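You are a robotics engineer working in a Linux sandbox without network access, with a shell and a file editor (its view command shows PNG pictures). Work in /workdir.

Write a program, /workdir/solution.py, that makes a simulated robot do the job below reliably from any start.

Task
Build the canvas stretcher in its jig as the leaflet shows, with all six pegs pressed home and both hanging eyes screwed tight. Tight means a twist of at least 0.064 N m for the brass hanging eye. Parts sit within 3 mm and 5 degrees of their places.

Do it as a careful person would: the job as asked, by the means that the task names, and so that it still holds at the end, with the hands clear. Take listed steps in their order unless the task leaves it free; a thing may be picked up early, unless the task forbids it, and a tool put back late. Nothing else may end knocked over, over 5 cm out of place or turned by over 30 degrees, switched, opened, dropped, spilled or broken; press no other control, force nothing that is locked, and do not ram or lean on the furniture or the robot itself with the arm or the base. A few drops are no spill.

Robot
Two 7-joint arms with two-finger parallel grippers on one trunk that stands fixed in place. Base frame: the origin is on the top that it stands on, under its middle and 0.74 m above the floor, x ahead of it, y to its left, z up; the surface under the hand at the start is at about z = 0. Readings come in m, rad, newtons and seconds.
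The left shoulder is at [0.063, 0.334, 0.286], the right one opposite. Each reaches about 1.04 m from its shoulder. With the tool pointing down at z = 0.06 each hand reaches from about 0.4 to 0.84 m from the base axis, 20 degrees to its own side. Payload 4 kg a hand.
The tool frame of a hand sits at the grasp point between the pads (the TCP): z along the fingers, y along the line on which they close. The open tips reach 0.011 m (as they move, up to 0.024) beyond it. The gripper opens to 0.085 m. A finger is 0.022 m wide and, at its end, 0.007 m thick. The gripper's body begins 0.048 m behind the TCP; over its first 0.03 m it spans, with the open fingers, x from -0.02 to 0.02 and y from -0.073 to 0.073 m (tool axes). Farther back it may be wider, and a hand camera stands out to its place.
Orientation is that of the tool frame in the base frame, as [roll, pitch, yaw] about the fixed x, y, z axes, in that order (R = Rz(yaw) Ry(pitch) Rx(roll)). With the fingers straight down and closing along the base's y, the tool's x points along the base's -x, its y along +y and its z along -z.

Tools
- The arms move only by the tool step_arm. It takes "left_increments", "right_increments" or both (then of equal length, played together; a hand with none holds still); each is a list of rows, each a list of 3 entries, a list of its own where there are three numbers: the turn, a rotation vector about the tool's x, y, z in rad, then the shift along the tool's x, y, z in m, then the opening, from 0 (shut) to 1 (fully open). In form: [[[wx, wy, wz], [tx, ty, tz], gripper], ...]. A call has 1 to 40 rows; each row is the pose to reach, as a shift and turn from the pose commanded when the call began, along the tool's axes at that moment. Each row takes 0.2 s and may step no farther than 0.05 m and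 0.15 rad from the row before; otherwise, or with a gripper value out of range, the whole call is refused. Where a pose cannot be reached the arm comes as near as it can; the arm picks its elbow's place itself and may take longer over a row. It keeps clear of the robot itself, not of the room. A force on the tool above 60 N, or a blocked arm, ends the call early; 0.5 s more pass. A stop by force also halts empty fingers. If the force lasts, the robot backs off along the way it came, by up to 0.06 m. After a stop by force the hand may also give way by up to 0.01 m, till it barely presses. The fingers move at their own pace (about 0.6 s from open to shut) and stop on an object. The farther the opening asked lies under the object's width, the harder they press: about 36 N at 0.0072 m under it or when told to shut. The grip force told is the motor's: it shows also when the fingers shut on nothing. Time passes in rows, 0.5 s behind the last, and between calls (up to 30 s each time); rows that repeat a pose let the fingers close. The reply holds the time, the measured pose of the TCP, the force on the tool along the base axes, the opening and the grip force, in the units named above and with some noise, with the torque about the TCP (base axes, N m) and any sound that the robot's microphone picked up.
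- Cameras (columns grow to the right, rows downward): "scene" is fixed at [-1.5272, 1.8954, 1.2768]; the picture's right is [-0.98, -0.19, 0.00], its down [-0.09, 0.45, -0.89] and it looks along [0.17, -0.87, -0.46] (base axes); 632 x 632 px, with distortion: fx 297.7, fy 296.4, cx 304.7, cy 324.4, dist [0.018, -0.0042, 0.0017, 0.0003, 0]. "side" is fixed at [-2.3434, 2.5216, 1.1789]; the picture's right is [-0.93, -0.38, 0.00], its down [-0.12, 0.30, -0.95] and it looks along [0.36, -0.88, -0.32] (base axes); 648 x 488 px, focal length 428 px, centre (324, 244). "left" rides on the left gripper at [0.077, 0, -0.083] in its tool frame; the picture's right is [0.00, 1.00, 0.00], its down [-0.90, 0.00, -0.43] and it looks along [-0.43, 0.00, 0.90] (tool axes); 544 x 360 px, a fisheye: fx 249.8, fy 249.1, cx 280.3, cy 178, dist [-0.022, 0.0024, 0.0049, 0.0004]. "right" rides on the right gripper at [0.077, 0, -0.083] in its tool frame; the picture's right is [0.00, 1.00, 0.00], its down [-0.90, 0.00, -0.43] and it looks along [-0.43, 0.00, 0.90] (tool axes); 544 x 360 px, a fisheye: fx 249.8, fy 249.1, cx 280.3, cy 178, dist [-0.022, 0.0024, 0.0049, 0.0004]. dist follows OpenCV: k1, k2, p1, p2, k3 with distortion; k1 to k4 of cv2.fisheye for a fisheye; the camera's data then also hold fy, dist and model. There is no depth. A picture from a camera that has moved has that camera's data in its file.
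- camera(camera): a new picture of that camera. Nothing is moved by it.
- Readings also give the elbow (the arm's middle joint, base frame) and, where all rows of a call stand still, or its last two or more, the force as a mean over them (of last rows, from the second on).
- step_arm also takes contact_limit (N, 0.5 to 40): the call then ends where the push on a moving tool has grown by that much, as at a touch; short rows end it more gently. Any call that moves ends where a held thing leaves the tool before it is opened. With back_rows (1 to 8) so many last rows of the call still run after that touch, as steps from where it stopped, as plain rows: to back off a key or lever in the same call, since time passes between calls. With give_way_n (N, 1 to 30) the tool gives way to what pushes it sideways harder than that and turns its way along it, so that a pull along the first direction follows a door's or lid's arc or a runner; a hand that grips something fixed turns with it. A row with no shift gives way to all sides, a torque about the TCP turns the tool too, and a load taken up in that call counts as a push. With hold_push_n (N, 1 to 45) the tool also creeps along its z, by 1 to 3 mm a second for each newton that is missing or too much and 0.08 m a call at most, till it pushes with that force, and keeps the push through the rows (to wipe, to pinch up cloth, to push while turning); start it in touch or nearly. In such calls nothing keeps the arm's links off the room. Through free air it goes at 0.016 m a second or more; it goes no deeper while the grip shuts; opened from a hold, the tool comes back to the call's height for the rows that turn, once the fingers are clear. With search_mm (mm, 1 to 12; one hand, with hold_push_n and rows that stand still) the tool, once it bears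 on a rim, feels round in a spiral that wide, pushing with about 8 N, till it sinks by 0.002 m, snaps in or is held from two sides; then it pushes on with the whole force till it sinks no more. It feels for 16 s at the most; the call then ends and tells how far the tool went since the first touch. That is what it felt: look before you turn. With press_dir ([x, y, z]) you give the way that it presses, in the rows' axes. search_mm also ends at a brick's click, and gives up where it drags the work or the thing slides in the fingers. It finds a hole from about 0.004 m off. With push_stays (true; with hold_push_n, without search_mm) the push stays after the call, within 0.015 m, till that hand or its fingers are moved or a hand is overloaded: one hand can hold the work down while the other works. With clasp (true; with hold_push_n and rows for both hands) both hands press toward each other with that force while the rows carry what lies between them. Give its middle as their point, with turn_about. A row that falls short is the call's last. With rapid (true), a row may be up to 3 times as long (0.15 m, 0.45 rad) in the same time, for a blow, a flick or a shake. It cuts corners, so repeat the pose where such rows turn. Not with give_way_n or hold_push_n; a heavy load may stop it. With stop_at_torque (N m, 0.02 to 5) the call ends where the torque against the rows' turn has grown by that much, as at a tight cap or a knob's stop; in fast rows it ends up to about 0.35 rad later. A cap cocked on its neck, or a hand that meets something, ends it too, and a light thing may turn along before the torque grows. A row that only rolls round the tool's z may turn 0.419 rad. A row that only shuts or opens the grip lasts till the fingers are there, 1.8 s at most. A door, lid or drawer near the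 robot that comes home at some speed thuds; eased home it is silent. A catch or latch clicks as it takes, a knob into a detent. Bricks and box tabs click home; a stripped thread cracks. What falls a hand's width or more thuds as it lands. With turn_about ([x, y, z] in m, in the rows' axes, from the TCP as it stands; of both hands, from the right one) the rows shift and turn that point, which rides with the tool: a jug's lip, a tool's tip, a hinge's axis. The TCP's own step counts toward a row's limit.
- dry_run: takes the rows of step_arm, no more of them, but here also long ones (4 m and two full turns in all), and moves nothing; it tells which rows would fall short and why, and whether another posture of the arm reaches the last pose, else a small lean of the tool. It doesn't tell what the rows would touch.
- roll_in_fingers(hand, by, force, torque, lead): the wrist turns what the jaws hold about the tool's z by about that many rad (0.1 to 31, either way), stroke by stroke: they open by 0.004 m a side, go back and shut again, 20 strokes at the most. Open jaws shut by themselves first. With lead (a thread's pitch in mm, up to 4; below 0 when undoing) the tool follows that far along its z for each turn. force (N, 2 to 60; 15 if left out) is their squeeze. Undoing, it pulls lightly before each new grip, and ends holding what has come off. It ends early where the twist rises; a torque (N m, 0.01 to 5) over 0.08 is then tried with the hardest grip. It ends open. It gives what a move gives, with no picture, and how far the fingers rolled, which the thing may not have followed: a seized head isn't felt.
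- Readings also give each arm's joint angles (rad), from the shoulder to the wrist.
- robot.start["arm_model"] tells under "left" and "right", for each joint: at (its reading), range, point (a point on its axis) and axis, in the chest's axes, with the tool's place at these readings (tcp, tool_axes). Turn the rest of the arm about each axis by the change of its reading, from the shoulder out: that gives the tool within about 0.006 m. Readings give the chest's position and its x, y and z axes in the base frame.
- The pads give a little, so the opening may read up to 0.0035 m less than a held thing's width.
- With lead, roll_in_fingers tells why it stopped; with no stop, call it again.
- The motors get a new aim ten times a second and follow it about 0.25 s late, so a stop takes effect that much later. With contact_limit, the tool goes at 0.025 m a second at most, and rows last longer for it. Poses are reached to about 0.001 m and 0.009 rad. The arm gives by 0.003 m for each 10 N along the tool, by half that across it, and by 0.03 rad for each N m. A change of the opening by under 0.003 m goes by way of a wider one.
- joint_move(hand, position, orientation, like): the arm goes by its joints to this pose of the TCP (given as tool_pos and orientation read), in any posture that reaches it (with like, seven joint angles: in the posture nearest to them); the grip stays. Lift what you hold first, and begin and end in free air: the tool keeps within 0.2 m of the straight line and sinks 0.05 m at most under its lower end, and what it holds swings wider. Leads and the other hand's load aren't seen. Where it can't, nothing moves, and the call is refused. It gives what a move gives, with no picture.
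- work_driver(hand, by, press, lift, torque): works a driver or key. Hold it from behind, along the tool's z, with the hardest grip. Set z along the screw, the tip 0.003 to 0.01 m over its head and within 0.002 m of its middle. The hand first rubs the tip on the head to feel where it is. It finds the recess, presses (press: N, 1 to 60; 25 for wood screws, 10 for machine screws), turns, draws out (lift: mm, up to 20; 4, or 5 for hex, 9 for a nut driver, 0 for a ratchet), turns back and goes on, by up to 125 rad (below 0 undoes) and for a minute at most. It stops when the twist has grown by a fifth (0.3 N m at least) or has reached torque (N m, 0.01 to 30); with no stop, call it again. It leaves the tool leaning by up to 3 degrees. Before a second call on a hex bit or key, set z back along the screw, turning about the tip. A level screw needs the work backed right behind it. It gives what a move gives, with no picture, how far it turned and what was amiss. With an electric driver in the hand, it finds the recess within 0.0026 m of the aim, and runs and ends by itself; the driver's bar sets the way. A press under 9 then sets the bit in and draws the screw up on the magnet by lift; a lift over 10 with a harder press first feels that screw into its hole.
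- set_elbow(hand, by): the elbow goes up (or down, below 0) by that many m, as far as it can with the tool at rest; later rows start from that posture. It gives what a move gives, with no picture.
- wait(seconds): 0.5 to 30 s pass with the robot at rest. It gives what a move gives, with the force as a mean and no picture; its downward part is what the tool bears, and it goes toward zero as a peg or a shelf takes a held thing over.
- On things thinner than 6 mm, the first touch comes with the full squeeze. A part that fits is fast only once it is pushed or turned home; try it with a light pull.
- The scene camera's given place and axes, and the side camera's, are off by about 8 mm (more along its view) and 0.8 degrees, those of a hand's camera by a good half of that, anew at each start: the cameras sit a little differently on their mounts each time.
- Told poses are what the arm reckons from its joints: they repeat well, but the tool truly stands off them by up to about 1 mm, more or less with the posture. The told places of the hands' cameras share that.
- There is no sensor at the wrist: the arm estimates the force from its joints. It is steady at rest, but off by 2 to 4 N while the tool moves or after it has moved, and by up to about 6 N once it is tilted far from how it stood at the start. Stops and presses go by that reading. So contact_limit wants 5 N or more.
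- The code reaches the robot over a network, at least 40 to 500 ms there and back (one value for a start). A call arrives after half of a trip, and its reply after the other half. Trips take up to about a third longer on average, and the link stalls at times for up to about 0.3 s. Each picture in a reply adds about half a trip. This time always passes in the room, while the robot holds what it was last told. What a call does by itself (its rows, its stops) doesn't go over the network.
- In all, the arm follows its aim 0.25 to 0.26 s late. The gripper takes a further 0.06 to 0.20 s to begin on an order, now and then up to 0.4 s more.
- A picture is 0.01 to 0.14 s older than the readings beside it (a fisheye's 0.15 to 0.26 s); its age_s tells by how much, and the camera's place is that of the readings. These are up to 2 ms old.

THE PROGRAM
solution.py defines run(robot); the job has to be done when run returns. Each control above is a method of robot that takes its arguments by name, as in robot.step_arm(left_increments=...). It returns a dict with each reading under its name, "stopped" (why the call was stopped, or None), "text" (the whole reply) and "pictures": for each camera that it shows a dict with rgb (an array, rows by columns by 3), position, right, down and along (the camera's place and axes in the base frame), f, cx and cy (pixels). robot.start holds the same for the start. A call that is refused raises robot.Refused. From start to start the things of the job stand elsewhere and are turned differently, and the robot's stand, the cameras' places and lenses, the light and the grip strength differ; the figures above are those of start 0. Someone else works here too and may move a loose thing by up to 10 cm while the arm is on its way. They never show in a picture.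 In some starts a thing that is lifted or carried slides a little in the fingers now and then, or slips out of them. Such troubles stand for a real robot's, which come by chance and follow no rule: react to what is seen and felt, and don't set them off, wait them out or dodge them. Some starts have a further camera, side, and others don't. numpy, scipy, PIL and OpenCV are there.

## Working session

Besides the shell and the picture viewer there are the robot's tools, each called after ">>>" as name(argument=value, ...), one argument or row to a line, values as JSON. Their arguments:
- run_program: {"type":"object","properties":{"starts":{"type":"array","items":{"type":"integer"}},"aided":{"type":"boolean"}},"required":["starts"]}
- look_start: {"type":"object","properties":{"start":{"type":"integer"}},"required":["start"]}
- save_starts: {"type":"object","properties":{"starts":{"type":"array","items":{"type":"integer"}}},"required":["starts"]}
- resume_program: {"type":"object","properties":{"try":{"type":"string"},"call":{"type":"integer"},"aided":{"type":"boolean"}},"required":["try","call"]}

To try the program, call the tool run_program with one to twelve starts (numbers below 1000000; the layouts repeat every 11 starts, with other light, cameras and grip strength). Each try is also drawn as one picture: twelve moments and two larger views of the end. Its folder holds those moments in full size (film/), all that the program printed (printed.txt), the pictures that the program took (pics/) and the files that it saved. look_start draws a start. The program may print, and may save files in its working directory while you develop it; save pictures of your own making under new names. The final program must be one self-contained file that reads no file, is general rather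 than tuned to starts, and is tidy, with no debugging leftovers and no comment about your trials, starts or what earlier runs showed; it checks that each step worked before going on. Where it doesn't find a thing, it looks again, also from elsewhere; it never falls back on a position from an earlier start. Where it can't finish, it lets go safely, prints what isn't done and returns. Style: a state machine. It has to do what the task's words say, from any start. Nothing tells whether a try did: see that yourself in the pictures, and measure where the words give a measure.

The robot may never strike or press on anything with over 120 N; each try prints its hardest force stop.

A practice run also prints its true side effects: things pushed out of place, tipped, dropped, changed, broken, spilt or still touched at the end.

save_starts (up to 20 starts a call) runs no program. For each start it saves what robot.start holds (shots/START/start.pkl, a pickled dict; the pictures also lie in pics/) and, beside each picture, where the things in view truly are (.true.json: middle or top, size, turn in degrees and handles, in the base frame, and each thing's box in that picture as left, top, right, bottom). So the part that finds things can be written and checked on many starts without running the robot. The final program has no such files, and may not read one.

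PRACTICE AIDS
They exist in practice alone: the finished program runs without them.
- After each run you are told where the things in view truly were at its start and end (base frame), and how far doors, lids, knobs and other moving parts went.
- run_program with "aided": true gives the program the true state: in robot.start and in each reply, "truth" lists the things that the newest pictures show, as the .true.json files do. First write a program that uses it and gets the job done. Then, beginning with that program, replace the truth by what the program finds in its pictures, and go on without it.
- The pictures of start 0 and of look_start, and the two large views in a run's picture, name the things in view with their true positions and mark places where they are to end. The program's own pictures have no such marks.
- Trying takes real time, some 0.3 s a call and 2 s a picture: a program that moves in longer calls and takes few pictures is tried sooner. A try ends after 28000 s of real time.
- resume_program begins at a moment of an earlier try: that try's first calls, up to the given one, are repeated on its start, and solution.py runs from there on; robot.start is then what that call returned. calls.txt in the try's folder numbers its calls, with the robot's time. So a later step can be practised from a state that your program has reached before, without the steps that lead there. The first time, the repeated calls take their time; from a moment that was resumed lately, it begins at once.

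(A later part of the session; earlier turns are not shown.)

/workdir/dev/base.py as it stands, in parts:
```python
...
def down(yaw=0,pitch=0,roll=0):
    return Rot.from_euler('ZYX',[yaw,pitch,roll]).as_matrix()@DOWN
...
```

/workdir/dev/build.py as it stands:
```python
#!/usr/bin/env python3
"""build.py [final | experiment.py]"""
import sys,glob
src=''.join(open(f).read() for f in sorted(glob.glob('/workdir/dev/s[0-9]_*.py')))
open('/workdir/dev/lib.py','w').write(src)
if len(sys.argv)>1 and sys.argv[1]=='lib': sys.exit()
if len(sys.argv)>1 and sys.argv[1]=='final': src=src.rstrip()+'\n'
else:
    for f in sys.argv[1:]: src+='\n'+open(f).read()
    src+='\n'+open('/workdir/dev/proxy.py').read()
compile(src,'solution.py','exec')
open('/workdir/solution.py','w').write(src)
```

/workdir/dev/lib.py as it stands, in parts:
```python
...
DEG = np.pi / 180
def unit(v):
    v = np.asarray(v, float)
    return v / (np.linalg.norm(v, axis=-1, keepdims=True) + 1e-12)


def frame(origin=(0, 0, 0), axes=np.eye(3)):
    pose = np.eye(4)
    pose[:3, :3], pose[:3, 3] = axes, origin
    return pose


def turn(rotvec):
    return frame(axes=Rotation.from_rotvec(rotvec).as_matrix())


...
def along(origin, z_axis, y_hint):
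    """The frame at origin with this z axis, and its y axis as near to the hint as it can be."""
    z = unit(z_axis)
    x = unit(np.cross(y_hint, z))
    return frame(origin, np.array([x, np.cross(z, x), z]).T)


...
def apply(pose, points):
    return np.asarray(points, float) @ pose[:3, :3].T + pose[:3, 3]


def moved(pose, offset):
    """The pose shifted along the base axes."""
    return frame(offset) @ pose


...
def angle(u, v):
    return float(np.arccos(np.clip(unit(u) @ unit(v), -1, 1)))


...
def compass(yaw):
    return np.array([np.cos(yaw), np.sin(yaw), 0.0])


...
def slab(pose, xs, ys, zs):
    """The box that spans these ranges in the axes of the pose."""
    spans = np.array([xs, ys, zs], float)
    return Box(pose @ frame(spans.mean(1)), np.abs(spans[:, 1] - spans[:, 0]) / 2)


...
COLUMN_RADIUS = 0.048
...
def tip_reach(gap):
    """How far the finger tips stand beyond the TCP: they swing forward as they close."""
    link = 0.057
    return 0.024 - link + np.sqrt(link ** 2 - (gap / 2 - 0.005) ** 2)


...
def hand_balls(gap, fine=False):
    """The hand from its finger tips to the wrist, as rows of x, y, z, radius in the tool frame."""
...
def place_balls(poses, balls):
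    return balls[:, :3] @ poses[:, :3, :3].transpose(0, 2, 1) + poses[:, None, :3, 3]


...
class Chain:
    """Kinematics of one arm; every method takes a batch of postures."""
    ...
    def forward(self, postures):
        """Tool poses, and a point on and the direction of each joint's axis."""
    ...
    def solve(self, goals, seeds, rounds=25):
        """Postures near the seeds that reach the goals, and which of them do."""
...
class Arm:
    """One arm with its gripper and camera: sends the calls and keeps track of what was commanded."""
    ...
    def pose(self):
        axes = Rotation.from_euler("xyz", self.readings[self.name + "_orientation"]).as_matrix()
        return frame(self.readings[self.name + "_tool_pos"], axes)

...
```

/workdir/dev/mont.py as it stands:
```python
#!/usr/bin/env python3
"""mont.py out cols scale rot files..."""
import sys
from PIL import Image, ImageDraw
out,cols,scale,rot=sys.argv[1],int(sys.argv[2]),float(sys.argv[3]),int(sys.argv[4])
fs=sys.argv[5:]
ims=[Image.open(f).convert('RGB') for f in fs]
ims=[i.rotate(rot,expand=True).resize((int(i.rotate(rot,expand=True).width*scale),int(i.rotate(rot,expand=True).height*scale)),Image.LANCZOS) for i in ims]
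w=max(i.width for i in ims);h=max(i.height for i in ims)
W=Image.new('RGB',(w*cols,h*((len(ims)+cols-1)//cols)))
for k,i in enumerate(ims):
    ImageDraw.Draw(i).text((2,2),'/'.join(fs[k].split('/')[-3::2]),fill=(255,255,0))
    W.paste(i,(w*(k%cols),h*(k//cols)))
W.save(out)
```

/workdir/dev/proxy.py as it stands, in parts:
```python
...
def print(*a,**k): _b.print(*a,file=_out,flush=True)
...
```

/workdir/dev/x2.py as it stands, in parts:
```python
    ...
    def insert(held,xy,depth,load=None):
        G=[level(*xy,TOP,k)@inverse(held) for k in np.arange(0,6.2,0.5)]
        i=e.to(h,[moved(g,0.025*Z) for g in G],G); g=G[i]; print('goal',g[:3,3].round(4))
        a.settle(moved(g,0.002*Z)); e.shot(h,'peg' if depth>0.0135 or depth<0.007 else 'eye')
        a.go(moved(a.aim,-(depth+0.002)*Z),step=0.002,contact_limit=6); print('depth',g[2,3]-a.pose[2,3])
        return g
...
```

>>> run_program(
  starts=[13,14,15,16,17,18,19,20,21,22,23],
  aided=true,
)

```text
start 13: the program ran to its end; ended at 124 s after 61 calls; force stops 0; side effects: none; picture: runs/013_start13/film.png
truly, at the start (base frame, m): long stretcher bar middle [0.4, 0.398, 0.009], turned 1.0 degrees; long stretcher bar middle [0.348, 0.234, 0.015], turned 2.0 degrees; narrow cross brace middle [0.386, 0.192, 0.015], turned -179.0 degrees; short stretcher bar middle [0.353, -0.288, 0.015], turned 0.0 degrees; short stretcher bar middle [0.353, -0.35, 0.015], turned 0.0 degrees; wooden peg middle [0.377, -0.528, 0.007], turned 160.0 degrees; wooden peg middle [0.477, -0.394, 0.02], turned -73.0 degrees; wooden peg middle [0.179, -0.215, 0.014], turned -106.0 degrees; wooden peg middle [0.15, -0.317, 0.014], turned -95.0 degrees; wooden peg middle [0.414, -0.577, 0.014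], turned 127.0 degrees; wooden peg middle [0.521, -0.47, 0.014], turned -74.0 degrees; brass hanging eye middle [0.308, -0.475, 0.028], turned 102.0 degrees; brass hanging eye middle [0.482, -0.251, 0.005], turned 110.0 degrees; stretcher leaflet middle [0.648, -0.069, 0.133], turned -91.0 degrees; peg board middle [0.353, -0.385, 0.013], turned -90.0 degrees; stretcher jig middle [0.353, -0.06, 0.013], turned -90.0 degrees
truly, at the end (base frame, m): long stretcher bar middle [0.4, 0.398, 0.009], turned 1.0 degrees; long stretcher bar middle [0.348, 0.234, 0.015], turned 2.0 degrees; narrow cross brace middle [0.386, 0.192, 0.015], turned -179.0 degrees; short stretcher bar middle [0.353, -0.288, 0.015], turned 0.0 degrees; short stretcher bar middle [0.353, -0.35, 0.015], turned 0.0 degrees; wooden peg middle [0.377, -0.528, 0.007], turned 160.0 degrees; wooden peg middle [0.179, -0.215, 0.014], turned -106.0 degrees; wooden peg middle [0.15, -0.317, 0.014], turned -95.0 degrees; wooden peg middle [0.521, -0.47, 0.014], turned -74.0 degrees; brass hanging eye middle [0.308, -0.475, 0.028], turned 102.0 degrees; brass hanging eye middle [0.482, -0.251, 0.005], turned 110.0 degrees; stretcher leaflet middle [0.648, -0.069, 0.133], turned -91.0 degrees; stretcher jig middle [0.353, -0.06, 0.013], turned -90.0 degrees; peg board middle [0.353, -0.385, 0.013], turned -90.0 degrees; drying board middle [0.488, -0.39, -0.217], turned -90.0 degrees; white picture box lid middle [0.488, -0.016, -0.218], turned to 0.0 degrees (shut 90.0, open 0.0)
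truly, parts that move: white picture box lid turns from 90 (shut) to 0 (open) degrees: 0 at the start, 0 to 0 on the way, 0 at the end

start 14: the program ran to its end; ended at 113 s after 58 calls; force stops 0; side effects: none; picture: runs/013_start14/film.png
truly, at the start (base frame, m): long stretcher bar middle [0.4, 0.423, 0.012], turned -17.0 degrees; long stretcher bar middle [0.428, 0.274, 0.015], turned 2.0 degrees; narrow cross brace middle [0.43, 0.21, 0.015], turned 2.0 degrees; short stretcher bar middle [0.353, -0.288, 0.015], turned 0.0 degrees; short stretcher bar middle [0.33, -0.353, 0.015], turned -173.0 degrees; wooden peg middle [0.624, -0.383, 0.014], turned -143.0 degrees; wooden peg middle [0.568, -0.436, 0.014], turned 114.0 degrees; wooden peg middle [0.335, -0.597, 0.014], turned -145.0 degrees; wooden peg middle [0.466, -0.456, 0.02], turned -63.0 degrees; wooden peg middle [0.518, -0.153, 0.014], turned 75.0 degrees; wooden peg middle [0.467, -0.36, 0.02], turned 7.0 degrees; brass hanging eye middle [0.216, -0.478, 0.005], turned -167.0 degrees; brass hanging eye middle [0.489, -0.496, 0.006], turned -95.0 degrees; stretcher jig middle [0.353, -0.06, 0.013], turned -90.0 degrees; peg board middle [0.353, -0.385, 0.013], turned -90.0 degrees; stretcher leaflet middle [0.643, -0.06, 0.133], turned -90.0 degrees
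truly, at the end (base frame, m): long stretcher bar middle [0.4, 0.423, 0.012], turned -17.0 degrees; long stretcher bar middle [0.428, 0.274, 0.015], turned 2.0 degrees; narrow cross brace middle [0.43, 0.21, 0.015], turned 2.0 degrees; short stretcher bar middle [0.353, -0.288, 0.015], turned 0.0 degrees; short stretcher bar middle [0.33, -0.353, 0.015], turned -173.0 degrees; wooden peg middle [0.568, -0.436, 0.014], turned 114.0 degrees; wooden peg middle [0.335, -0.597, 0.014], turned -145.0 degrees; wooden peg middle [0.466, -0.456, 0.02], turned -63.0 degrees; wooden peg middle [0.518, -0.153, 0.014], turned 75.0 degrees; wooden peg middle [0.467, -0.36, 0.02], turned 7.0 degrees; brass hanging eye middle [0.489, -0.496, 0.006], turned -95.0 degrees; stretcher leaflet middle [0.643, -0.06, 0.133], turned -90.0 degrees; stretcher jig middle [0.353, -0.06, 0.013], turned -90.0 degrees; peg board middle [0.353, -0.385, 0.013], turned -90.0 degrees; bar board middle [0.428, 0.274, 0.003], turned -88.0 degrees
truly, parts that move: white picture box right front ear turns from 90 (shut) to 0 (open) degrees: 0 at the start, 0 to 0 on the way, 0 at the end

start 15: the program ran to its end; ended at 102 s after 58 calls; force stops 0; side effects: none; picture: runs/013_start15/film.png
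truly, at the start (base frame, m): long stretcher bar middle [0.43, 0.322, 0.015], turned 175.0 degrees; long stretcher bar middle [0.36, 0.237, 0.015], turned 0.0 degrees; narrow cross brace middle [0.36, 0.173, 0.015], turned 0.0 degrees; short stretcher bar middle [0.353, -0.288, 0.015], turned 0.0 degrees; short stretcher bar middle [0.353, -0.35, 0.015], turned 0.0 degrees; wooden peg middle [0.616, -0.341, 0.014], turned -134.0 degrees; wooden peg middle [0.373, -0.565, 0.014], turned -95.0 degrees; wooden peg middle [0.165, -0.318, 0.014], turned 144.0 degrees; wooden peg middle [0.253, -0.518, 0.014], turned -116.0 degrees; wooden peg middle [0.418, -0.565, 0.014], turned 9.0 degrees; wooden peg middle [0.325, -0.389, 0.02], turned -25.0 degrees; brass hanging eye middle [0.519, -0.472, 0.004], turned -91.0 degrees; brass hanging eye middle [0.453, -0.518, 0.006], turned -75.0 degrees; stretcher jig middle [0.353, -0.06, 0.013], turned -90.0 degrees; peg board middle [0.353, -0.385, 0.013], turned -90.0 degrees; stretcher leaflet middle [0.645, -0.09, 0.133], turned -90.0 degrees
truly, at the end (base frame, m): long stretcher bar middle [0.43, 0.322, 0.015], turned 175.0 degrees; long stretcher bar middle [0.36, 0.237, 0.015], turned 0.0 degrees; narrow cross brace middle [0.36, 0.173, 0.015], turned 0.0 degrees; short stretcher bar middle [0.353, -0.288, 0.015], turned 0.0 degrees; short stretcher bar middle [0.353, -0.35, 0.015], turned 0.0 degrees; wooden peg middle [0.165, -0.318, 0.014], turned 144.0 degrees; wooden peg middle [0.418, -0.565, 0.014], turned 9.0 degrees; wooden peg middle [0.325, -0.389, 0.02], turned -25.0 degrees; brass hanging eye middle [0.519, -0.472, 0.004], turned -91.0 degrees; brass hanging eye middle [0.453, -0.518, 0.006], turned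 -75.0 degrees; stretcher leaflet middle [0.645, -0.09, 0.133], turned -90.0 degrees; peg board middle [0.353, -0.385, 0.013], turned -90.0 degrees; bar board middle [0.36, 0.237, 0.003], turned -90.0 degrees; stretcher jig middle [0.353, -0.06, 0.013], turned -90.0 degrees

start 16: the program ran to its end; ended at 102 s after 57 calls; force stops 0; side effects: none; picture: runs/013_start16/film.png
truly, at the start (base frame, m): long stretcher bar middle [0.36, 0.42, 0.014], turned -32.0 degrees; long stretcher bar middle [0.362, 0.301, 0.015], turned -6.0 degrees; narrow cross brace middle [0.225, 0.216, 0.015], turned -8.0 degrees; short stretcher bar middle [0.303, -0.288, 0.015], turned 0.0 degrees; short stretcher bar middle [0.303, -0.35, 0.015], turned 0.0 degrees; wooden peg middle [0.204, -0.519, 0.014], turned -60.0 degrees; wooden peg middle [0.254, -0.507, 0.023], turned -75.0 degrees; wooden peg middle [0.456, -0.488, 0.008], turned -82.0 degrees; wooden peg middle [0.44, -0.423, 0.014], turned 80.0 degrees; wooden peg middle [0.4, -0.594, 0.014], turned 101.0 degrees; wooden peg middle [0.195, -0.392, 0.02], turned -60.0 degrees; brass hanging eye middle [0.174, -0.262, 0.008], turned -93.0 degrees; brass hanging eye middle [0.421, -0.311, 0.01], turned -77.0 degrees; stretcher jig middle [0.303, -0.06, 0.013], turned -90.0 degrees; basket middle [0.233, -0.86, 0.03], turned -90.0 degrees; stretcher leaflet middle [0.595, -0.104, 0.133], turned -90.0 degrees
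truly, at the end (base frame, m): long stretcher bar middle [0.36, 0.42, 0.014], turned -32.0 degrees; long stretcher bar middle [0.362, 0.301, 0.015], turned -6.0 degrees; narrow cross brace middle [0.225, 0.216, 0.015], turned -8.0 degrees; short stretcher bar middle [0.303, -0.288, 0.015], turned 0.0 degrees; short stretcher bar middle [0.303, -0.35, 0.015], turned 0.0 degrees; wooden peg middle [0.456, -0.488, 0.008], turned -82.0 degrees; wooden peg middle [0.44, -0.423, 0.014], turned 80.0 degrees; wooden peg middle [0.195, -0.392, 0.02], turned -60.0 degrees; brass hanging eye middle [0.174, -0.262, 0.008], turned -93.0 degrees; brass hanging eye middle [0.421, -0.311, 0.01], turned -77.0 degrees; peg board middle [0.303, -0.385, 0.013], turned -90.0 degrees; stretcher leaflet middle [0.595, -0.104, 0.133], turned -90.0 degrees; stretcher jig middle [0.303, -0.06, 0.013], turned -90.0 degrees; bar board middle [0.362, 0.301, 0.003], turned -96.0 degrees; white picture box lid middle [0.438, -0.016, -0.218], turned to 0.0 degrees (shut 90.0, open 0.0)
truly, parts that move: white picture box lid turns from 90 (shut) to 0 (open) degrees: 0 at the start, 0 to 0 on the way, 0 at the end

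start 17: the program ran to its end; ended at 121 s after 63 calls; force stops 0; side effects: none; picture: runs/013_start17/film.png
truly, at the start (base frame, m): long stretcher bar middle [0.328, 0.403, 0.012], turned -23.0 degrees; long stretcher bar middle [0.315, 0.243, 0.015], turned -3.0 degrees; narrow cross brace middle [0.312, 0.179, 0.015], turned -3.0 degrees; short stretcher bar middle [0.353, -0.288, 0.015], turned 0.0 degrees; short stretcher bar middle [0.353, -0.35, 0.015], turned 0.0 degrees; wooden peg middle [0.521, -0.342, 0.014], turned -137.0 degrees; wooden peg middle [0.433, -0.545, 0.014], turned 92.0 degrees; wooden peg middle [0.174, -0.211, 0.014], turned -35.0 degrees; wooden peg middle [0.274, -0.535, 0.014], turned -38.0 degrees; wooden peg middle [0.516, -0.3, 0.014], turned 132.0 degrees; wooden peg middle [0.328, -0.537, 0.008], turned -177.0 degrees; brass hanging eye middle [0.221, -0.506, 0.009], turned -12.0 degrees; brass hanging eye middle [0.518, -0.142, 0.004], turned 159.0 degrees; peg board middle [0.353, -0.385, 0.013], turned -90.0 degrees; stretcher jig middle [0.353, -0.06, 0.013], turned -90.0 degrees; stretcher leaflet middle [0.65, -0.087, 0.133], turned -90.0 degrees
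truly, at the end (base frame, m): long stretcher bar middle [0.328, 0.403, 0.012], turned -23.0 degrees; long stretcher bar middle [0.315, 0.243, 0.015], turned -3.0 degrees; narrow cross brace middle [0.312, 0.179, 0.015], turned -3.0 degrees; short stretcher bar middle [0.36, -0.296, 0.015], turned 5.0 degrees; short stretcher bar middle [0.365, -0.358, 0.015], turned 5.0 degrees; wooden peg middle [0.521, -0.342, 0.014], turned -137.0 degrees; wooden peg middle [0.174, -0.211, 0.014], turned -35.0 degrees; wooden peg middle [0.274, -0.535, 0.014], turned -38.0 degrees; wooden peg middle [0.516, -0.3, 0.014], turned 132.0 degrees; wooden peg middle [0.328, -0.537, 0.008], turned -177.0 degrees; brass hanging eye middle [0.518, -0.142, 0.004], turned 159.0 degrees; stretcher leaflet middle [0.65, -0.087, 0.133], turned -90.0 degrees; stretcher jig middle [0.353, -0.06, 0.013], turned -90.0 degrees; peg board middle [0.368, -0.393, 0.013], turned -85.0 degrees; bar board middle [0.315, 0.243, 0.003], turned -93.0 degrees
truly, parts that move: white picture box inner wall turns from 90 (shut) to 0 (open) degrees: 0 at the start, 0 to 0 on the way, 0 at the end

start 18: the program ran to its end; ended at 106 s after 62 calls; force stops 0; side effects: none; picture: runs/013_start18/film.png
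truly, at the start (base frame, m): long stretcher bar middle [0.367, 0.319, 0.015], turned -7.0 degrees; long stretcher bar middle [0.359, 0.256, 0.015], turned -7.0 degrees; narrow cross brace middle [0.351, 0.192, 0.015], turned -7.0 degrees; short stretcher bar middle [0.353, -0.288, 0.015], turned 0.0 degrees; short stretcher bar middle [0.34, -0.345, 0.015], turned 0.0 degrees; wooden peg middle [0.15, -0.324, 0.014], turned -129.0 degrees; wooden peg middle [0.351, -0.55, 0.014], turned -3.0 degrees; wooden peg middle [0.164, -0.224, 0.014], turned 175.0 degrees; wooden peg middle [0.151, -0.414, 0.008], turned -74.0 degrees; wooden peg middle [0.648, -0.333, 0.014], turned -170.0 degrees; wooden peg middle [0.4, -0.586, 0.014], turned 91.0 degrees; brass hanging eye middle [0.457, -0.392, 0.01], turned 79.0 degrees; brass hanging eye middle [0.236, -0.542, 0.004], turned -135.0 degrees; stretcher jig middle [0.353, -0.06, 0.013], turned -90.0 degrees; stretcher leaflet middle [0.643, -0.06, 0.133], turned -90.0 degrees; peg board middle [0.353, -0.385, 0.013], turned -90.0 degrees
truly, at the end (base frame, m): long stretcher bar middle [0.367, 0.319, 0.015], turned -7.0 degrees; long stretcher bar middle [0.359, 0.256, 0.015], turned -7.0 degrees; narrow cross brace middle [0.351, 0.192, 0.015], turned -7.0 degrees; short stretcher bar middle [0.353, -0.288, 0.015], turned 0.0 degrees; short stretcher bar middle [0.34, -0.345, 0.015], turned 0.0 degrees; wooden peg middle [0.15, -0.324, 0.014], turned -129.0 degrees; wooden peg middle [0.164, -0.224, 0.014], turned 175.0 degrees; wooden peg middle [0.151, -0.414, 0.008], turned -74.0 degrees; wooden peg middle [0.648, -0.333, 0.014], turned -170.0 degrees; brass hanging eye middle [0.457, -0.392, 0.01], turned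 79.0 degrees; stretcher leaflet middle [0.643, -0.06, 0.133], turned -90.0 degrees; peg board middle [0.353, -0.385, 0.013], turned -90.0 degrees; bar board middle [0.359, 0.256, 0.003], turned -97.0 degrees; stretcher jig middle [0.353, -0.06, 0.013], turned -90.0 degrees

start 19: the program ran to its end; ended at 97 s after 57 calls; force stops 0; side effects: none; picture: runs/013_start19/film.png
truly, at the start (base frame, m): long stretcher bar middle [0.361, 0.314, 0.015], turned 9.0 degrees; long stretcher bar middle [0.309, 0.234, 0.015], turned -3.0 degrees; narrow cross brace middle [0.306, 0.17, 0.015], turned -3.0 degrees; short stretcher bar middle [0.303, -0.288, 0.015], turned 0.0 degrees; short stretcher bar middle [0.303, -0.35, 0.015], turned 0.0 degrees; wooden peg middle [0.458, -0.311, 0.014], turned -60.0 degrees; wooden peg middle [0.297, -0.39, 0.02], turned 173.0 degrees; wooden peg middle [0.359, -0.548, 0.014], turned 25.0 degrees; wooden peg middle [0.541, -0.439, 0.014], turned -114.0 degrees; wooden peg middle [0.166, -0.409, 0.01], turned -99.0 degrees; wooden peg middle [0.493, -0.381, 0.014], turned 82.0 degrees; brass hanging eye middle [0.123, -0.465, 0.004], turned 163.0 degrees; brass hanging eye middle [0.136, -0.336, 0.004], turned -175.0 degrees; stretcher leaflet middle [0.598, -0.108, 0.133], turned -89.0 degrees; peg board middle [0.303, -0.385, 0.013], turned -90.0 degrees; stretcher jig middle [0.303, -0.06, 0.013], turned -90.0 degrees
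truly, at the end (base frame, m): long stretcher bar middle [0.361, 0.314, 0.015], turned 9.0 degrees; long stretcher bar middle [0.309, 0.234, 0.015], turned -3.0 degrees; narrow cross brace middle [0.306, 0.17, 0.015], turned -3.0 degrees; short stretcher bar middle [0.303, -0.288, 0.015], turned 0.0 degrees; short stretcher bar middle [0.303, -0.35, 0.015], turned 0.0 degrees; wooden peg middle [0.458, -0.311, 0.014], turned -60.0 degrees; wooden peg middle [0.297, -0.39, 0.02], turned 173.0 degrees; wooden peg middle [0.359, -0.548, 0.014], turned 25.0 degrees; wooden peg middle [0.541, -0.439, 0.014], turned -114.0 degrees; wooden peg middle [0.166, -0.409, 0.01], turned -99.0 degrees; wooden peg middle [0.493, -0.381, 0.014], turned 82.0 degrees; brass hanging eye middle [0.136, -0.336, 0.004], turned -175.0 degrees; peg board middle [0.303, -0.385, 0.013], turned -90.0 degrees; stretcher leaflet middle [0.598, -0.108, 0.133], turned -89.0 degrees; stretcher jig middle [0.303, -0.06, 0.013], turned -90.0 degrees; bar board middle [0.309, 0.234, 0.003], turned -93.0 degrees
truly, parts that move: white picture box inner wall turns from 90 (shut) to 0 (open) degrees: 0 at the start, 0 to 0 on the way, 0 at the end

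start 20: the program ran to its end; ended at 104 s after 57 calls; force stops 0; side effects: none; picture: runs/013_start20/film.png
truly, at the start (base frame, m): long stretcher bar middle [0.313, 0.403, 0.013], turned 46.0 degrees; long stretcher bar middle [0.353, 0.25, 0.015], turned 4.0 degrees; narrow cross brace middle [0.293, 0.182, 0.015], turned -174.0 degrees; short stretcher bar middle [0.353, -0.288, 0.015], turned 0.0 degrees; short stretcher bar middle [0.353, -0.35, 0.015], turned 0.0 degrees; wooden peg middle [0.215, -0.369, 0.014], turned 47.0 degrees; wooden peg middle [0.242, -0.547, 0.014], turned 20.0 degrees; wooden peg middle [0.567, -0.354, 0.014], turned 30.0 degrees; wooden peg middle [0.302, -0.575, 0.014], turned -116.0 degrees; wooden peg middle [0.181, -0.439, 0.014], turned 40.0 degrees; wooden peg middle [0.643, -0.376, 0.014], turned -4.0 degrees; brass hanging eye middle [0.202, -0.316, 0.004], turned -104.0 degrees; brass hanging eye middle [0.31, -0.518, 0.005], turned 77.0 degrees; stretcher jig middle [0.353, -0.06, 0.013], turned -90.0 degrees; peg board middle [0.353, -0.385, 0.013], turned -90.0 degrees; stretcher leaflet middle [0.649, -0.038, 0.133], turned -91.0 degrees
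truly, at the end (base frame, m): long stretcher bar middle [0.313, 0.403, 0.013], turned 46.0 degrees; long stretcher bar middle [0.353, 0.25, 0.015], turned 4.0 degrees; narrow cross brace middle [0.293, 0.182, 0.015], turned -174.0 degrees; short stretcher bar middle [0.353, -0.288, 0.015], turned 0.0 degrees; short stretcher bar middle [0.353, -0.35, 0.015], turned 0.0 degrees; wooden peg middle [0.215, -0.369, 0.014], turned 47.0 degrees; wooden peg middle [0.567, -0.354, 0.014], turned 30.0 degrees; wooden peg middle [0.643, -0.376, 0.014], turned -4.0 degrees; brass hanging eye middle [0.202, -0.316, 0.004], turned -104.0 degrees; peg board middle [0.353, -0.385, 0.013], turned -90.0 degrees; stretcher leaflet middle [0.649, -0.038, 0.133], turned -91.0 degrees; bar board middle [0.353, 0.25, 0.003], turned -86.0 degrees; stretcher jig middle [0.353, -0.06, 0.013], turned -90.0 degrees

start 21: the program ran to its end; ended at 0 s after 0 calls; force stops 0; side effects: none; picture: runs/013_start21/film.png
truly, at the start (base frame, m): long stretcher bar middle [0.347, 0.411, 0.014], turned -22.0 degrees; long stretcher bar middle [0.375, 0.29, 0.015], turned 1.0 degrees; narrow cross brace middle [0.47, 0.245, 0.015], turned -2.0 degrees; short stretcher bar middle [0.32, -0.278, 0.015], turned 2.0 degrees; short stretcher bar middle [0.321, -0.34, 0.015], turned 2.0 degrees; wooden peg middle [0.076, -0.24, 0.014], turned 25.0 degrees; wooden peg middle [0.43, -0.39, 0.023], turned -41.0 degrees; wooden peg middle [0.284, -0.519, 0.008], turned 169.0 degrees; wooden peg middle [0.536, -0.406, 0.014], turned 33.0 degrees; wooden peg middle [0.391, -0.557, 0.014], turned 32.0 degrees; wooden peg middle [0.147, -0.288, 0.014], turned 126.0 degrees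; brass hanging eye middle [0.176, -0.46, 0.004], turned -95.0 degrees; brass hanging eye middle [0.205, -0.556, 0.004], turned 142.0 degrees; basket middle [0.233, -0.86, 0.03], turned -90.0 degrees; inkpot middle [0.083, -0.86, 0.028], turned -70.0 degrees; stretcher jig middle [0.303, -0.06, 0.013], turned -90.0 degrees
truly, at the end (base frame, m): long stretcher bar middle [0.347, 0.411, 0.014], turned -22.0 degrees; long stretcher bar middle [0.375, 0.29, 0.015], turned 1.0 degrees; narrow cross brace middle [0.47, 0.245, 0.015], turned -2.0 degrees; short stretcher bar middle [0.32, -0.278, 0.015], turned 2.0 degrees; short stretcher bar middle [0.321, -0.34, 0.015], turned 2.0 degrees; wooden peg middle [0.076, -0.24, 0.014], turned 25.0 degrees; wooden peg middle [0.43, -0.39, 0.023], turned -41.0 degrees; wooden peg middle [0.284, -0.519, 0.008], turned 169.0 degrees; wooden peg middle [0.536, -0.406, 0.014], turned 33.0 degrees; wooden peg middle [0.391, -0.557, 0.014], turned 32.0 degrees; wooden peg middle [0.147, -0.288, 0.014], turned 126.0 degrees; brass hanging eye middle [0.176, -0.46, 0.004], turned -95.0 degrees; brass hanging eye middle [0.205, -0.556, 0.004], turned 142.0 degrees; basket middle [0.233, -0.86, 0.03], turned -90.0 degrees; inkpot middle [0.083, -0.86, 0.028], turned -70.0 degrees; stretcher jig middle [0.303, -0.06, 0.013], turned -90.0 degrees
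Traceback (most recent call last):
  File "solution.py", line 561, in run
    try: _run(p)
         ~~~~^^^
  File "solution.py", line 508, in run
    lf=T['stretcher leaflet']['centre']; e.boxes[0]=slab(level(lf[0]-0.0965,lf[1],0)@turn(30.5*DEG*Y),(0,0.2),(-0.21,0.21),(0,0.31))
       ~^^^^^^^^^^^^^^^^^^^^^
KeyError: 'stretcher leaflet'

start 22: the program ran to its end; ended at 125 s after 59 calls; force stops 0; side effects: none; picture: runs/013_start22/film.png
truly, at the start (base frame, m): long stretcher bar middle [0.3, 0.3, 0.015], turned 1.0 degrees; long stretcher bar middle [0.496, 0.398, 0.009], turned 171.0 degrees; narrow cross brace middle [0.303, 0.172, 0.015], turned 1.0 degrees; short stretcher bar middle [0.303, -0.288, 0.015], turned 0.0 degrees; short stretcher bar middle [0.303, -0.35, 0.015], turned 0.0 degrees; wooden peg middle [0.09, -0.511, 0.014], turned 125.0 degrees; wooden peg middle [0.3, -0.52, 0.014], turned -136.0 degrees; wooden peg middle [0.539, -0.311, 0.014], turned 165.0 degrees; wooden peg middle [0.439, -0.48, 0.014], turned -91.0 degrees; wooden peg middle [0.478, -0.482, 0.008], turned 97.0 degrees; wooden peg middle [0.48, -0.545, 0.014], turned -2.0 degrees; brass hanging eye middle [0.477, -0.406, 0.004], turned 168.0 degrees; brass hanging eye middle [0.157, -0.25, 0.004], turned -17.0 degrees; stretcher leaflet middle [0.593, -0.06, 0.133], turned -90.0 degrees; stretcher jig middle [0.303, -0.06, 0.013], turned -90.0 degrees; peg board middle [0.303, -0.385, 0.013], turned -90.0 degrees
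truly, at the end (base frame, m): long stretcher bar middle [0.3, 0.3, 0.015], turned 1.0 degrees; long stretcher bar middle [0.496, 0.398, 0.009], turned 171.0 degrees; narrow cross brace middle [0.303, 0.172, 0.015], turned 1.0 degrees; short stretcher bar middle [0.303, -0.288, 0.015], turned 0.0 degrees; short stretcher bar middle [0.303, -0.35, 0.015], turned 0.0 degrees; wooden peg middle [0.539, -0.311, 0.014], turned 165.0 degrees; wooden peg middle [0.439, -0.48, 0.014], turned -91.0 degrees; wooden peg middle [0.478, -0.482, 0.008], turned 97.0 degrees; brass hanging eye middle [0.477, -0.406, 0.004], turned 168.0 degrees; brass hanging eye middle [0.157, -0.25, 0.004], turned -17.0 degrees; peg board middle [0.303, -0.385, 0.013], turned -90.0 degrees; stretcher leaflet middle [0.593, -0.06, 0.133], turned -90.0 degrees; stretcher jig middle [0.303, -0.06, 0.013], turned -90.0 degrees; bar board middle [0.302, 0.236, 0.003], turned -89.0 degrees
truly, parts that move: white picture box inner wall turns from 90 (shut) to 0 (open) degrees: 0 at the start, 0 to 0 on the way, 0 at the end; white picture box front wall turns from 90 (shut) to 0 (open) degrees: -0 at the start, -0 to -0 on the way, -0 at the end; white picture box right side turns from 90 (shut) to 0 (open) degrees: 0 at the start, 0 to 0 on the way, 0 at the end; white picture box lid turns from 90 (shut) to 0 (open) degrees: 0 at the start, 0 to 0 on the way, 0 at the end

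start 23: the program ran to its end; ended at 96 s after 59 calls; force stops 0; side effects: none; picture: runs/013_start23/film.png
truly, at the start (base frame, m): long stretcher bar middle [0.319, 0.349, 0.015], turned 25.0 degrees; long stretcher bar middle [0.339, 0.252, 0.015], turned 6.0 degrees; narrow cross brace middle [0.221, 0.17, 0.015], turned -172.0 degrees; short stretcher bar middle [0.353, -0.288, 0.015], turned 0.0 degrees; short stretcher bar middle [0.353, -0.35, 0.015], turned 0.0 degrees; wooden peg middle [0.459, -0.608, 0.014], turned -57.0 degrees; wooden peg middle [0.374, -0.395, 0.024], turned 110.0 degrees; wooden peg middle [0.362, -0.571, 0.014], turned -78.0 degrees; wooden peg middle [0.17, -0.558, 0.014], turned -53.0 degrees; wooden peg middle [0.183, -0.392, 0.014], turned 118.0 degrees; wooden peg middle [0.49, -0.453, 0.014], turned -103.0 degrees; brass hanging eye middle [0.483, -0.513, 0.008], turned 117.0 degrees; brass hanging eye middle [0.489, -0.282, 0.006], turned 119.0 degrees; stretcher jig middle [0.353, -0.06, 0.013], turned -90.0 degrees; peg board middle [0.353, -0.385, 0.013], turned -90.0 degrees; stretcher leaflet middle [0.648, -0.032, 0.133], turned -91.0 degrees
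truly, at the end (base frame, m): long stretcher bar middle [0.319, 0.349, 0.015], turned 25.0 degrees; long stretcher bar middle [0.339, 0.252, 0.015], turned 6.0 degrees; narrow cross brace middle [0.221, 0.17, 0.015], turned -172.0 degrees; short stretcher bar middle [0.353, -0.288, 0.015], turned 0.0 degrees; short stretcher bar middle [0.353, -0.35, 0.015], turned 0.0 degrees; wooden peg middle [0.374, -0.395, 0.024], turned 110.0 degrees; wooden peg middle [0.17, -0.558, 0.014], turned -53.0 degrees; wooden peg middle [0.183, -0.392, 0.014], turned 118.0 degrees; wooden peg middle [0.49, -0.453, 0.014], turned -103.0 degrees; brass hanging eye middle [0.483, -0.513, 0.008], turned 117.0 degrees; brass hanging eye middle [0.489, -0.282, 0.006], turned 119.0 degrees; peg board middle [0.353, -0.385, 0.013], turned -90.0 degrees; stretcher jig middle [0.353, -0.06, 0.013], turned -90.0 degrees; stretcher leaflet middle [0.648, -0.032, 0.133], turned -91.0 degrees; drying board middle [0.488, -0.39, -0.217], turned -90.0 degrees; bar board middle [0.339, 0.252, 0.003], turned -84.0 degrees
truly, parts that move: white picture box inner wall turns from 90 (shut) to 0 (open) degrees: 0 at the start, 0 to 0 on the way, 0 at the end
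```

```bash
cd /workdir; tail -1 runs/013_start13/out.txt; grep -h "^look" runs/013_start13/out.txt | head -14; grep -h "^look.*inf" runs/013_start*/out.txt; grep -h ">>" runs/013_start*/out.txt | sort | uniq -c; python3 dev/mont.py /tmp/m.png 4 0.7 0 $(ls runs/013_start13/pics/*_left.png runs/013_start13/pics/*_right.png | sort | grep -v "/000_" | head -16)
```

```text
real time 90 cpu 4
look left [ 0.33 -0.06  0.  ] (0, 20) 0.36
look left [0.45 0.25 0.  ] (0, 15) 1.01
look left [0.4  0.36 0.  ] (-80, 25) 1.54
look left [0.24 0.28 0.  ] (-120, 10) 0.93
look left [0.24 0.1  0.  ] (-60, -15) 0.66
look left [0.3  0.22 0.  ] (10, 0) 0.85
look right [ 0.45 -0.48  0.  ] (0, 25) 0.26
look right [ 0.52 -0.28  0.  ] (20, 15) 0.31
look right [ 0.33 -0.1   0.  ] (70, 20) 0.29
look right [ 0.2 -0.3  0. ] (100, 0) 1.52
look right [ 0.17 -0.48  0.  ] (60, -15) 0.43
look right [ 0.32 -0.45  0.  ] (-40, -5) 0.5
look right [ 0.179 -0.215  0.014] (np.int64(-20), -25) 0.39
look right [ 0.179 -0.215  0.014] (np.int64(160), -25) 1.48
```

View /tmp/m.png

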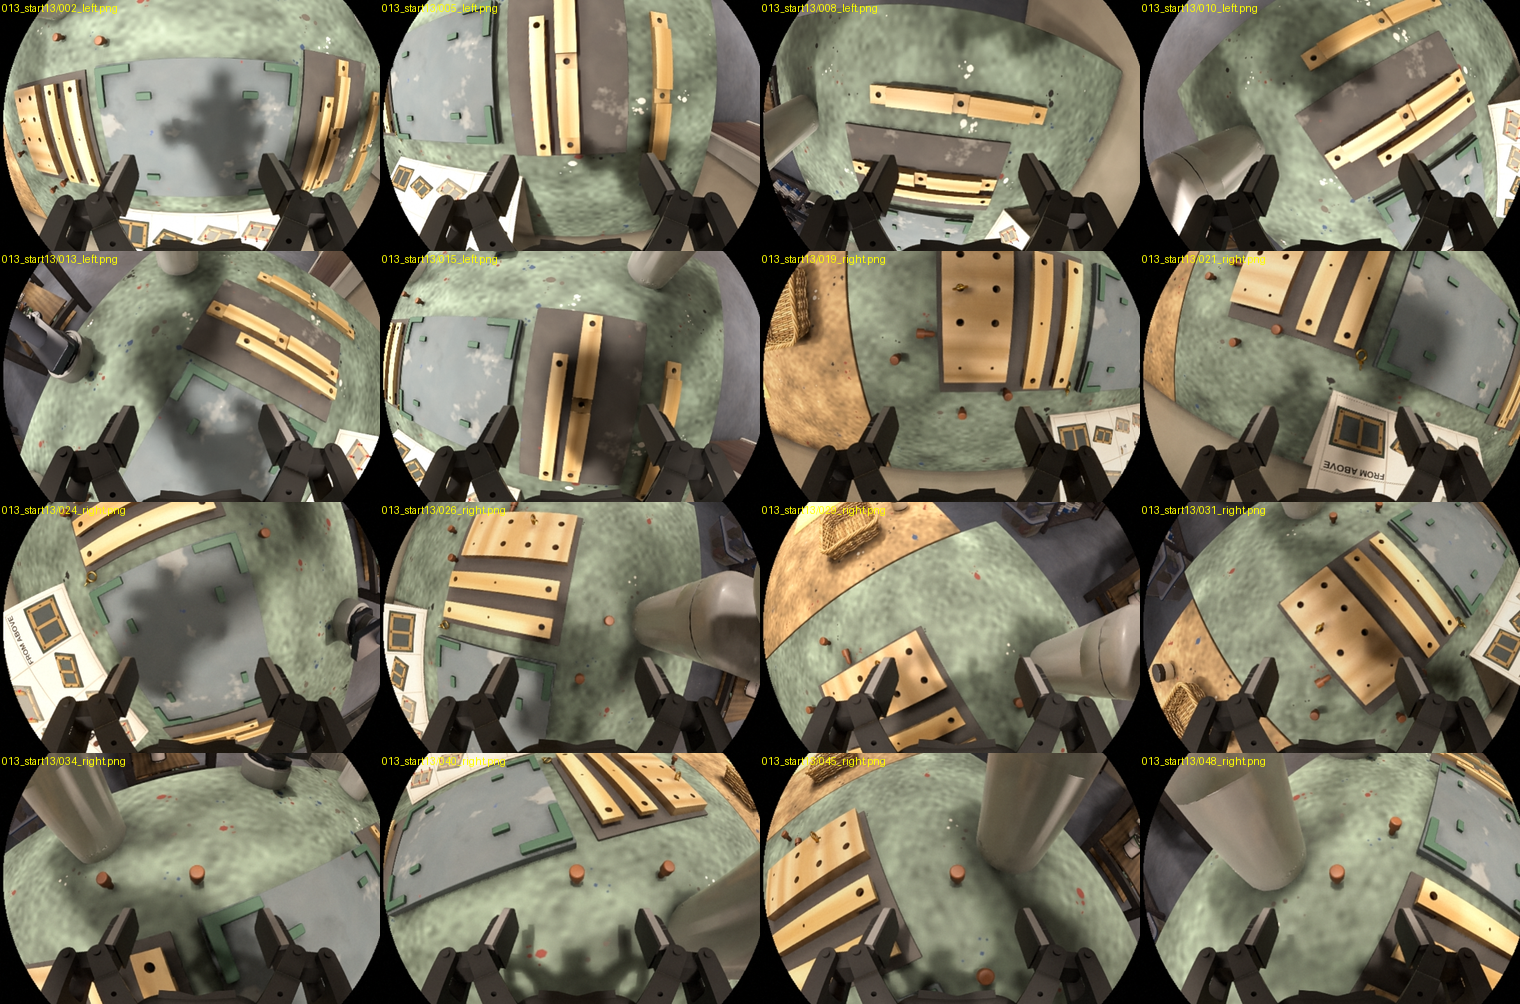

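```bash
cd /workdir; cat > dev/s3_camera.py <<'EOF'

# ------------------------------------------------------------------------------------- pictures

MOUNT = along((0.077, 0, -0.083), (-0.43, 0, 0.903), Y) @ turn(np.pi / 2 * Z)
LENS_FIELD = 59 * DEG


def ramp(values, low, high):
    return np.clip((values - low) / (high - low), 0, 1)


def viewpoint(target, reach, yaw, slant):
    """The tool pose whose camera looks at the target from this far, slanted from straight down."""
    attitude = turn(yaw * Z) @ turn((25.5 * DEG - slant) * Y) @ turn(np.pi * Y)
    camera = attitude @ MOUNT
    return moved(attitude, target - reach * camera[:3, 2] - camera[:3, 3])


class View:
    """One picture of a hand's fisheye camera, with the place that it was taken from."""

    def __init__(self, picture, arm, blockers):
        """blockers: balls (x, y, z, radius in the base frame) that stand for the robot's body."""
        self.rgb, self.tool, self.gap = picture["rgb"], arm.pose, arm.gap
        self.focal, self.middle = np.array([picture["f"], picture["fy"]]), np.array([picture["cx"], picture["cy"]])
        self.lens = np.r_[picture["dist"][::-1], 1]
        axes = Rotation.from_matrix(np.array([picture[key] for key in ("right", "down", "along")]).T)
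        self.told = frame(picture["position"], axes.as_matrix())
        self.correct(arm.camera_fix)
        self.free = self.free_pixels(blockers)
        logs = np.log(cv2.GaussianBlur(self.rgb.astype(np.float32), (0, 0), 0.6) + 8)
        self.light = logs[..., :2].mean(2)
        self.tints = -np.diff(logs)

    def correct(self, fix):
        self.pose = self.told @ frame(fix[:3]) @ turn(fix[3:])
        self.eye = self.pose[:3, 3]

    def project(self, points):
        local = (points - self.eye) @ self.pose[:3, :3]
        aside = np.hypot(local[..., 0], local[..., 1]) + 1e-12
        off_axis = np.minimum(np.arctan2(aside, local[..., 2]), 1.5)
        spread = off_axis * np.polyval(self.lens, off_axis ** 2) / aside
        return local[..., :2] * spread[..., None] * self.focal + self.middle

    def rays(self, pixels):
        flat = (pixels - self.middle) / self.focal
        spread = off_axis = np.linalg.norm(flat, axis=-1, keepdims=True) + 1e-12
        for _ in range(6):
            off_axis = spread / np.polyval(self.lens, np.minimum(off_axis, 1.5) ** 2)
        return np.concatenate([flat * np.sin(off_axis) / spread, np.cos(off_axis)], -1) @ self.pose[:3, :3].T

    def sample(self, image, points):
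        """The image's values at these points, which come as an array of rows by columns by 3."""
        pixels = self.project(points).astype(np.float32)
        return cv2.remap(image, pixels[..., 0], pixels[..., 1], cv2.INTER_LINEAR)

    def free_pixels(self, blockers):
        """1 where the picture shows the room, 0 where it shows the robot or the lens's rim."""
        free = np.zeros(self.rgb.shape[:2], np.uint8)
        cv2.circle(free, np.int32(self.middle), int(LENS_FIELD * self.focal[0]), 1, -1)
        tip = tip_reach(self.gap)
        for side in (-1, 1):
            inner = side * self.gap / 2
            links = [slab(self.tool, (-0.0115, 0.0115), (inner, inner + side * 0.009), (tip - 0.04, tip)),
                     slab(self.tool, (-0.014, 0.014), (inner + side * 0.004, inner + side * 0.015), (tip - 0.05, tip - 0.012)),
                     slab(self.tool, (-0.02, 0.02), (inner - side * 0.002, side * 0.085), (tip - 0.075, tip - 0.036)),
                     slab(self.tool, (-0.03, 0.034), (0, side * 0.04), (-0.08, -0.055))]
            for link in links:
                cv2.fillConvexPoly(free, cv2.convexHull(np.int32(self.project(link.corners()))), 0)
        rim = np.array([compass(yaw) for yaw in np.arange(0, 360, 30) * DEG])
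        for *centre, radius in blockers:
            away = centre - self.eye
            if angle(away, self.pose[:3, 2]) < LENS_FIELD + np.arcsin(min(1, radius / np.linalg.norm(away))):
                outline = apply(along(centre, away, self.pose[:3, 0] + 1e-3), radius * rim)
                cv2.fillConvexPoly(free, cv2.convexHull(np.int32(self.project(outline))), 0)
        return cv2.erode(free, np.ones((5, 5)), borderValue=0).astype(np.float32)


def floor_points(low, high, height, cell):
    """A level grid of points; its rows run along x, its columns along y."""
    xs, ys = np.meshgrid(np.arange(low[0], high[0], cell), np.arange(low[1], high[1], cell), indexing="ij")
    return np.dstack([xs, ys, np.full_like(xs, height)])


def track_texture(views):
    """Spots on the bench that three or more of the views show: their pixels in each view, or NaN."""
    spots = np.array([view.eye - view.pose[:3, 2] * view.eye[2] / view.pose[2, 2] for view in views])
    points = floor_points(spots.min(0) - 0.12, spots.max(0) + 0.12, 0.006, 0.001)
    maps, masks = [], []
    for view in views:
        light = view.sample(view.light, points)
        detail = cv2.GaussianBlur(light, (0, 0), 0.8) - cv2.GaussianBlur(light, (0, 0), 8)
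        maps.append(np.uint8(np.clip(128 + 300 * detail, 0, 255)))
        usable = (view.sample(view.free, points) > 0.99) & (unit(view.eye - points)[..., 2] > 0.6)
        masks.append(cv2.erode(np.uint8(usable), np.ones((19, 19)), borderValue=0))
    tracks, flow = [], dict(winSize=(15, 15), maxLevel=2)
    for first, mask in zip(maps, masks):
        corners = cv2.goodFeaturesToTrack(first, 200, 0.01, 12, mask=mask, blockSize=7)
        if corners is None:
            continue
        pixels = []
        for view, other, usable in zip(views, maps, masks):
            there = cv2.calcOpticalFlowPyrLK(first, other, corners, None, **flow)[0]
            back = cv2.calcOpticalFlowPyrLK(other, first, there, None, **flow)[0]
            cells = there[:, 0, ::-1]
            good = usable[tuple(np.clip(np.int32(cells), 0, np.array(usable.shape) - 1).T)] > 0
            good &= np.linalg.norm(back - corners, axis=2)[:, 0] < 0.5
            found = view.project(points[0, 0] + 0.001 * cells @ np.eye(3)[:2])
            pixels.append(np.where(good[:, None], found, np.nan))
        tracks.append(pixels)
    tracks = np.concatenate(tracks, 1) if tracks else np.zeros((len(views), 0, 2))
    return tracks[:, np.isfinite(tracks[..., 0]).sum(0) >= 3]


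def meeting_points(eyes, rays, weights):
    """For each column of rays (views by points by 3), the point that is nearest to them all."""
    across = (np.eye(3) - rays[..., None] * rays[..., None, :]) * weights[..., None, None]
    pull = np.einsum("vnij,vj->ni", across, eyes)
    return np.linalg.solve(across.sum(0) + 1e-9 * np.eye(3), pull[..., None])[..., 0]


def calibrate(views, fix):
    """How the camera truly sits on its mount: the shift and turn that make the views agree with
    each other and with the bench top at z = 0. None if they show too little to tell."""
    for first_scale in (3, 1):
        tracks = track_texture(views)
        weights = seen = np.isfinite(tracks[..., 0]) * 1.0
        if len(seen[0]) < 60:
            return None
        local = [view.rays(np.nan_to_num(pixels)) @ view.pose[:3, :3] for view, pixels in zip(views, tracks)]

        def misses(fix):
            for view in views:
                view.correct(fix)
            eyes = np.array([view.eye for view in views])
            rays = np.array([ray @ view.pose[:3, :3].T for view, ray in zip(views, local)])
            points = meeting_points(eyes, rays, weights)
            return (unit(points - eyes[:, None]) - rays) * views[0].focal[0], points[:, 2]

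        def residuals(fix):
            errors, heights = misses(fix)
            return np.r_[(errors * np.sqrt(weights)[..., None]).ravel(), 150 * heights * on_bench, fix * 100]

        on_bench = 0
        for scale in (first_scale, 1, 0.7, 0.5, 0.5):
            fix = least_squares(residuals, fix, x_scale=0.001, max_nfev=4).x
            errors, heights = misses(fix)
            weights = seen / (1 + (errors ** 2).sum(-1) / scale ** 2) ** 2
            agreed = weights.sum(0) > 1.8
            if agreed.sum() < 40:
                return None
            lowest = heights[agreed & (heights < np.percentile(heights[agreed], 20) + 0.003)]
            on_bench = agreed & (np.abs(heights - np.median(lowest)) < 0.002) & (first_scale == 1)
    return fix

EOF
cat > dev/ds.py <<'EOF'
import sys; sys.path.insert(0,'/workdir/dev')
import subprocess; subprocess.run(['python3','/workdir/dev/build.py','lib'])
from lib import *
import pickle,glob,time,os
class FR:
    def __init__(s,start): s.start=start
def blockers_of(arms,h):
    o=arms['left' if h=='right' else 'right']; poses,pts,_=o.chain.forward(o.posture); hb=hand_balls(o.gap)
    own=arms[h].chain; 
    C=np.r_[own.column,o.chain.column,o.chain.links(pts)[0],place_balls(poses,hb)[0]]
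    return np.c_[C,np.r_[np.full(26,COLUMN_RADIUS),Chain.LINK_RADII,hb[:,3]]]
def load(run,cal=True):
    """returns views (list, each with .hand,.truth), arms"""
    L=pickle.load(open(f'/workdir/runs/{run}/log.pkl','rb')); st=L[0][2]; rd=dict(st)
    arms={h:Arm(FR(st),h,rd) for h in('left','right')}; V=[]
    cache=f'/tmp/fix_{run}.pkl'
    if cal and os.path.exists(cache):
        for h,f in pickle.load(open(cache,'rb')).items(): arms[h].camera_fix=f
    for n,k,r in L:
        if n=='camera': rd.update(r['state'])
        if n in('start','camera'):
            for h in('left','right'):
                if h in r['pictures']:
                    v=View(r['pictures'][h],arms[h],blockers_of(arms,h)); v.hand=h; v.truth=r.get('truth'); v.start=n=='start'; V.append(v)
    return V,arms
RUNS=['013_start%d'%s for s in (13,14,15,16,17,18,19,20,22,23)]
def tile(ims,cols,path='/tmp/m.png',scale=1):
    ims=[np.uint8(np.clip(i*255,0,255)) if i.dtype!=np.uint8 else i for i in ims]
    ims=[np.dstack([i]*3) if i.ndim==2 else i for i in ims]
    if scale!=1: ims=[cv2.resize(i,None,fx=scale,fy=scale,interpolation=cv2.INTER_AREA if scale<1 else cv2.INTER_NEAREST) for i in ims]
    h=max(i.shape[0] for i in ims)+2; w=max(i.shape[1] for i in ims)+2
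    W=np.zeros((h*((len(ims)+cols-1)//cols),w*cols,3),np.uint8)
    for k,i in enumerate(ims): W[k//cols*h:k//cols*h+i.shape[0],k%cols*w:k%cols*w+i.shape[1]]=i
    cv2.imwrite(path,W[...,::-1])
EOF
cat > /tmp/t1.py <<'EOF'
from ds import *
for run in RUNS:
    V,arms=load(run,False); F={}
    for h in('left','right'):
        vs=[v for v in V if v.hand==h and not v.start]; t=time.time()
        f=calibrate(vs[:6],np.zeros(6)); F[h]=f
        print(run,h,(f[:3]*1e3).round(1),np.degrees(f[3:]).round(2),round(time.time()-t,1),end=' | ')
        if h=='right':
            for v in vs: v.correct(f)
            g=calibrate(vs[6:14],f); print(((g-f)[:3]*1e3).round(1),np.degrees((g-f)[3:]).round(2),end='')
        print()
    pickle.dump(F,open(f'/tmp/fix_{run}.pkl','wb'))
tile([np.uint8(v.rgb*(0.5+0.5*v.free[...,None])+(1-v.free[...,None])*[0,0,90]) for v in V[:12]],4,scale=0.6)
EOF
cd dev; PYTHONPATH=. python3 /tmp/t1.py
```

```text
Traceback (most recent call last):
  File "/tmp/t1.py", line 1, in <module>
    from ds import *
  File "/workdir/dev/ds.py", line 3, in <module>
    from lib import *
  File "/workdir/dev/lib.py", line 10, in <module>
    import cv2
ModuleNotFoundError: No module named 'cv2'
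```

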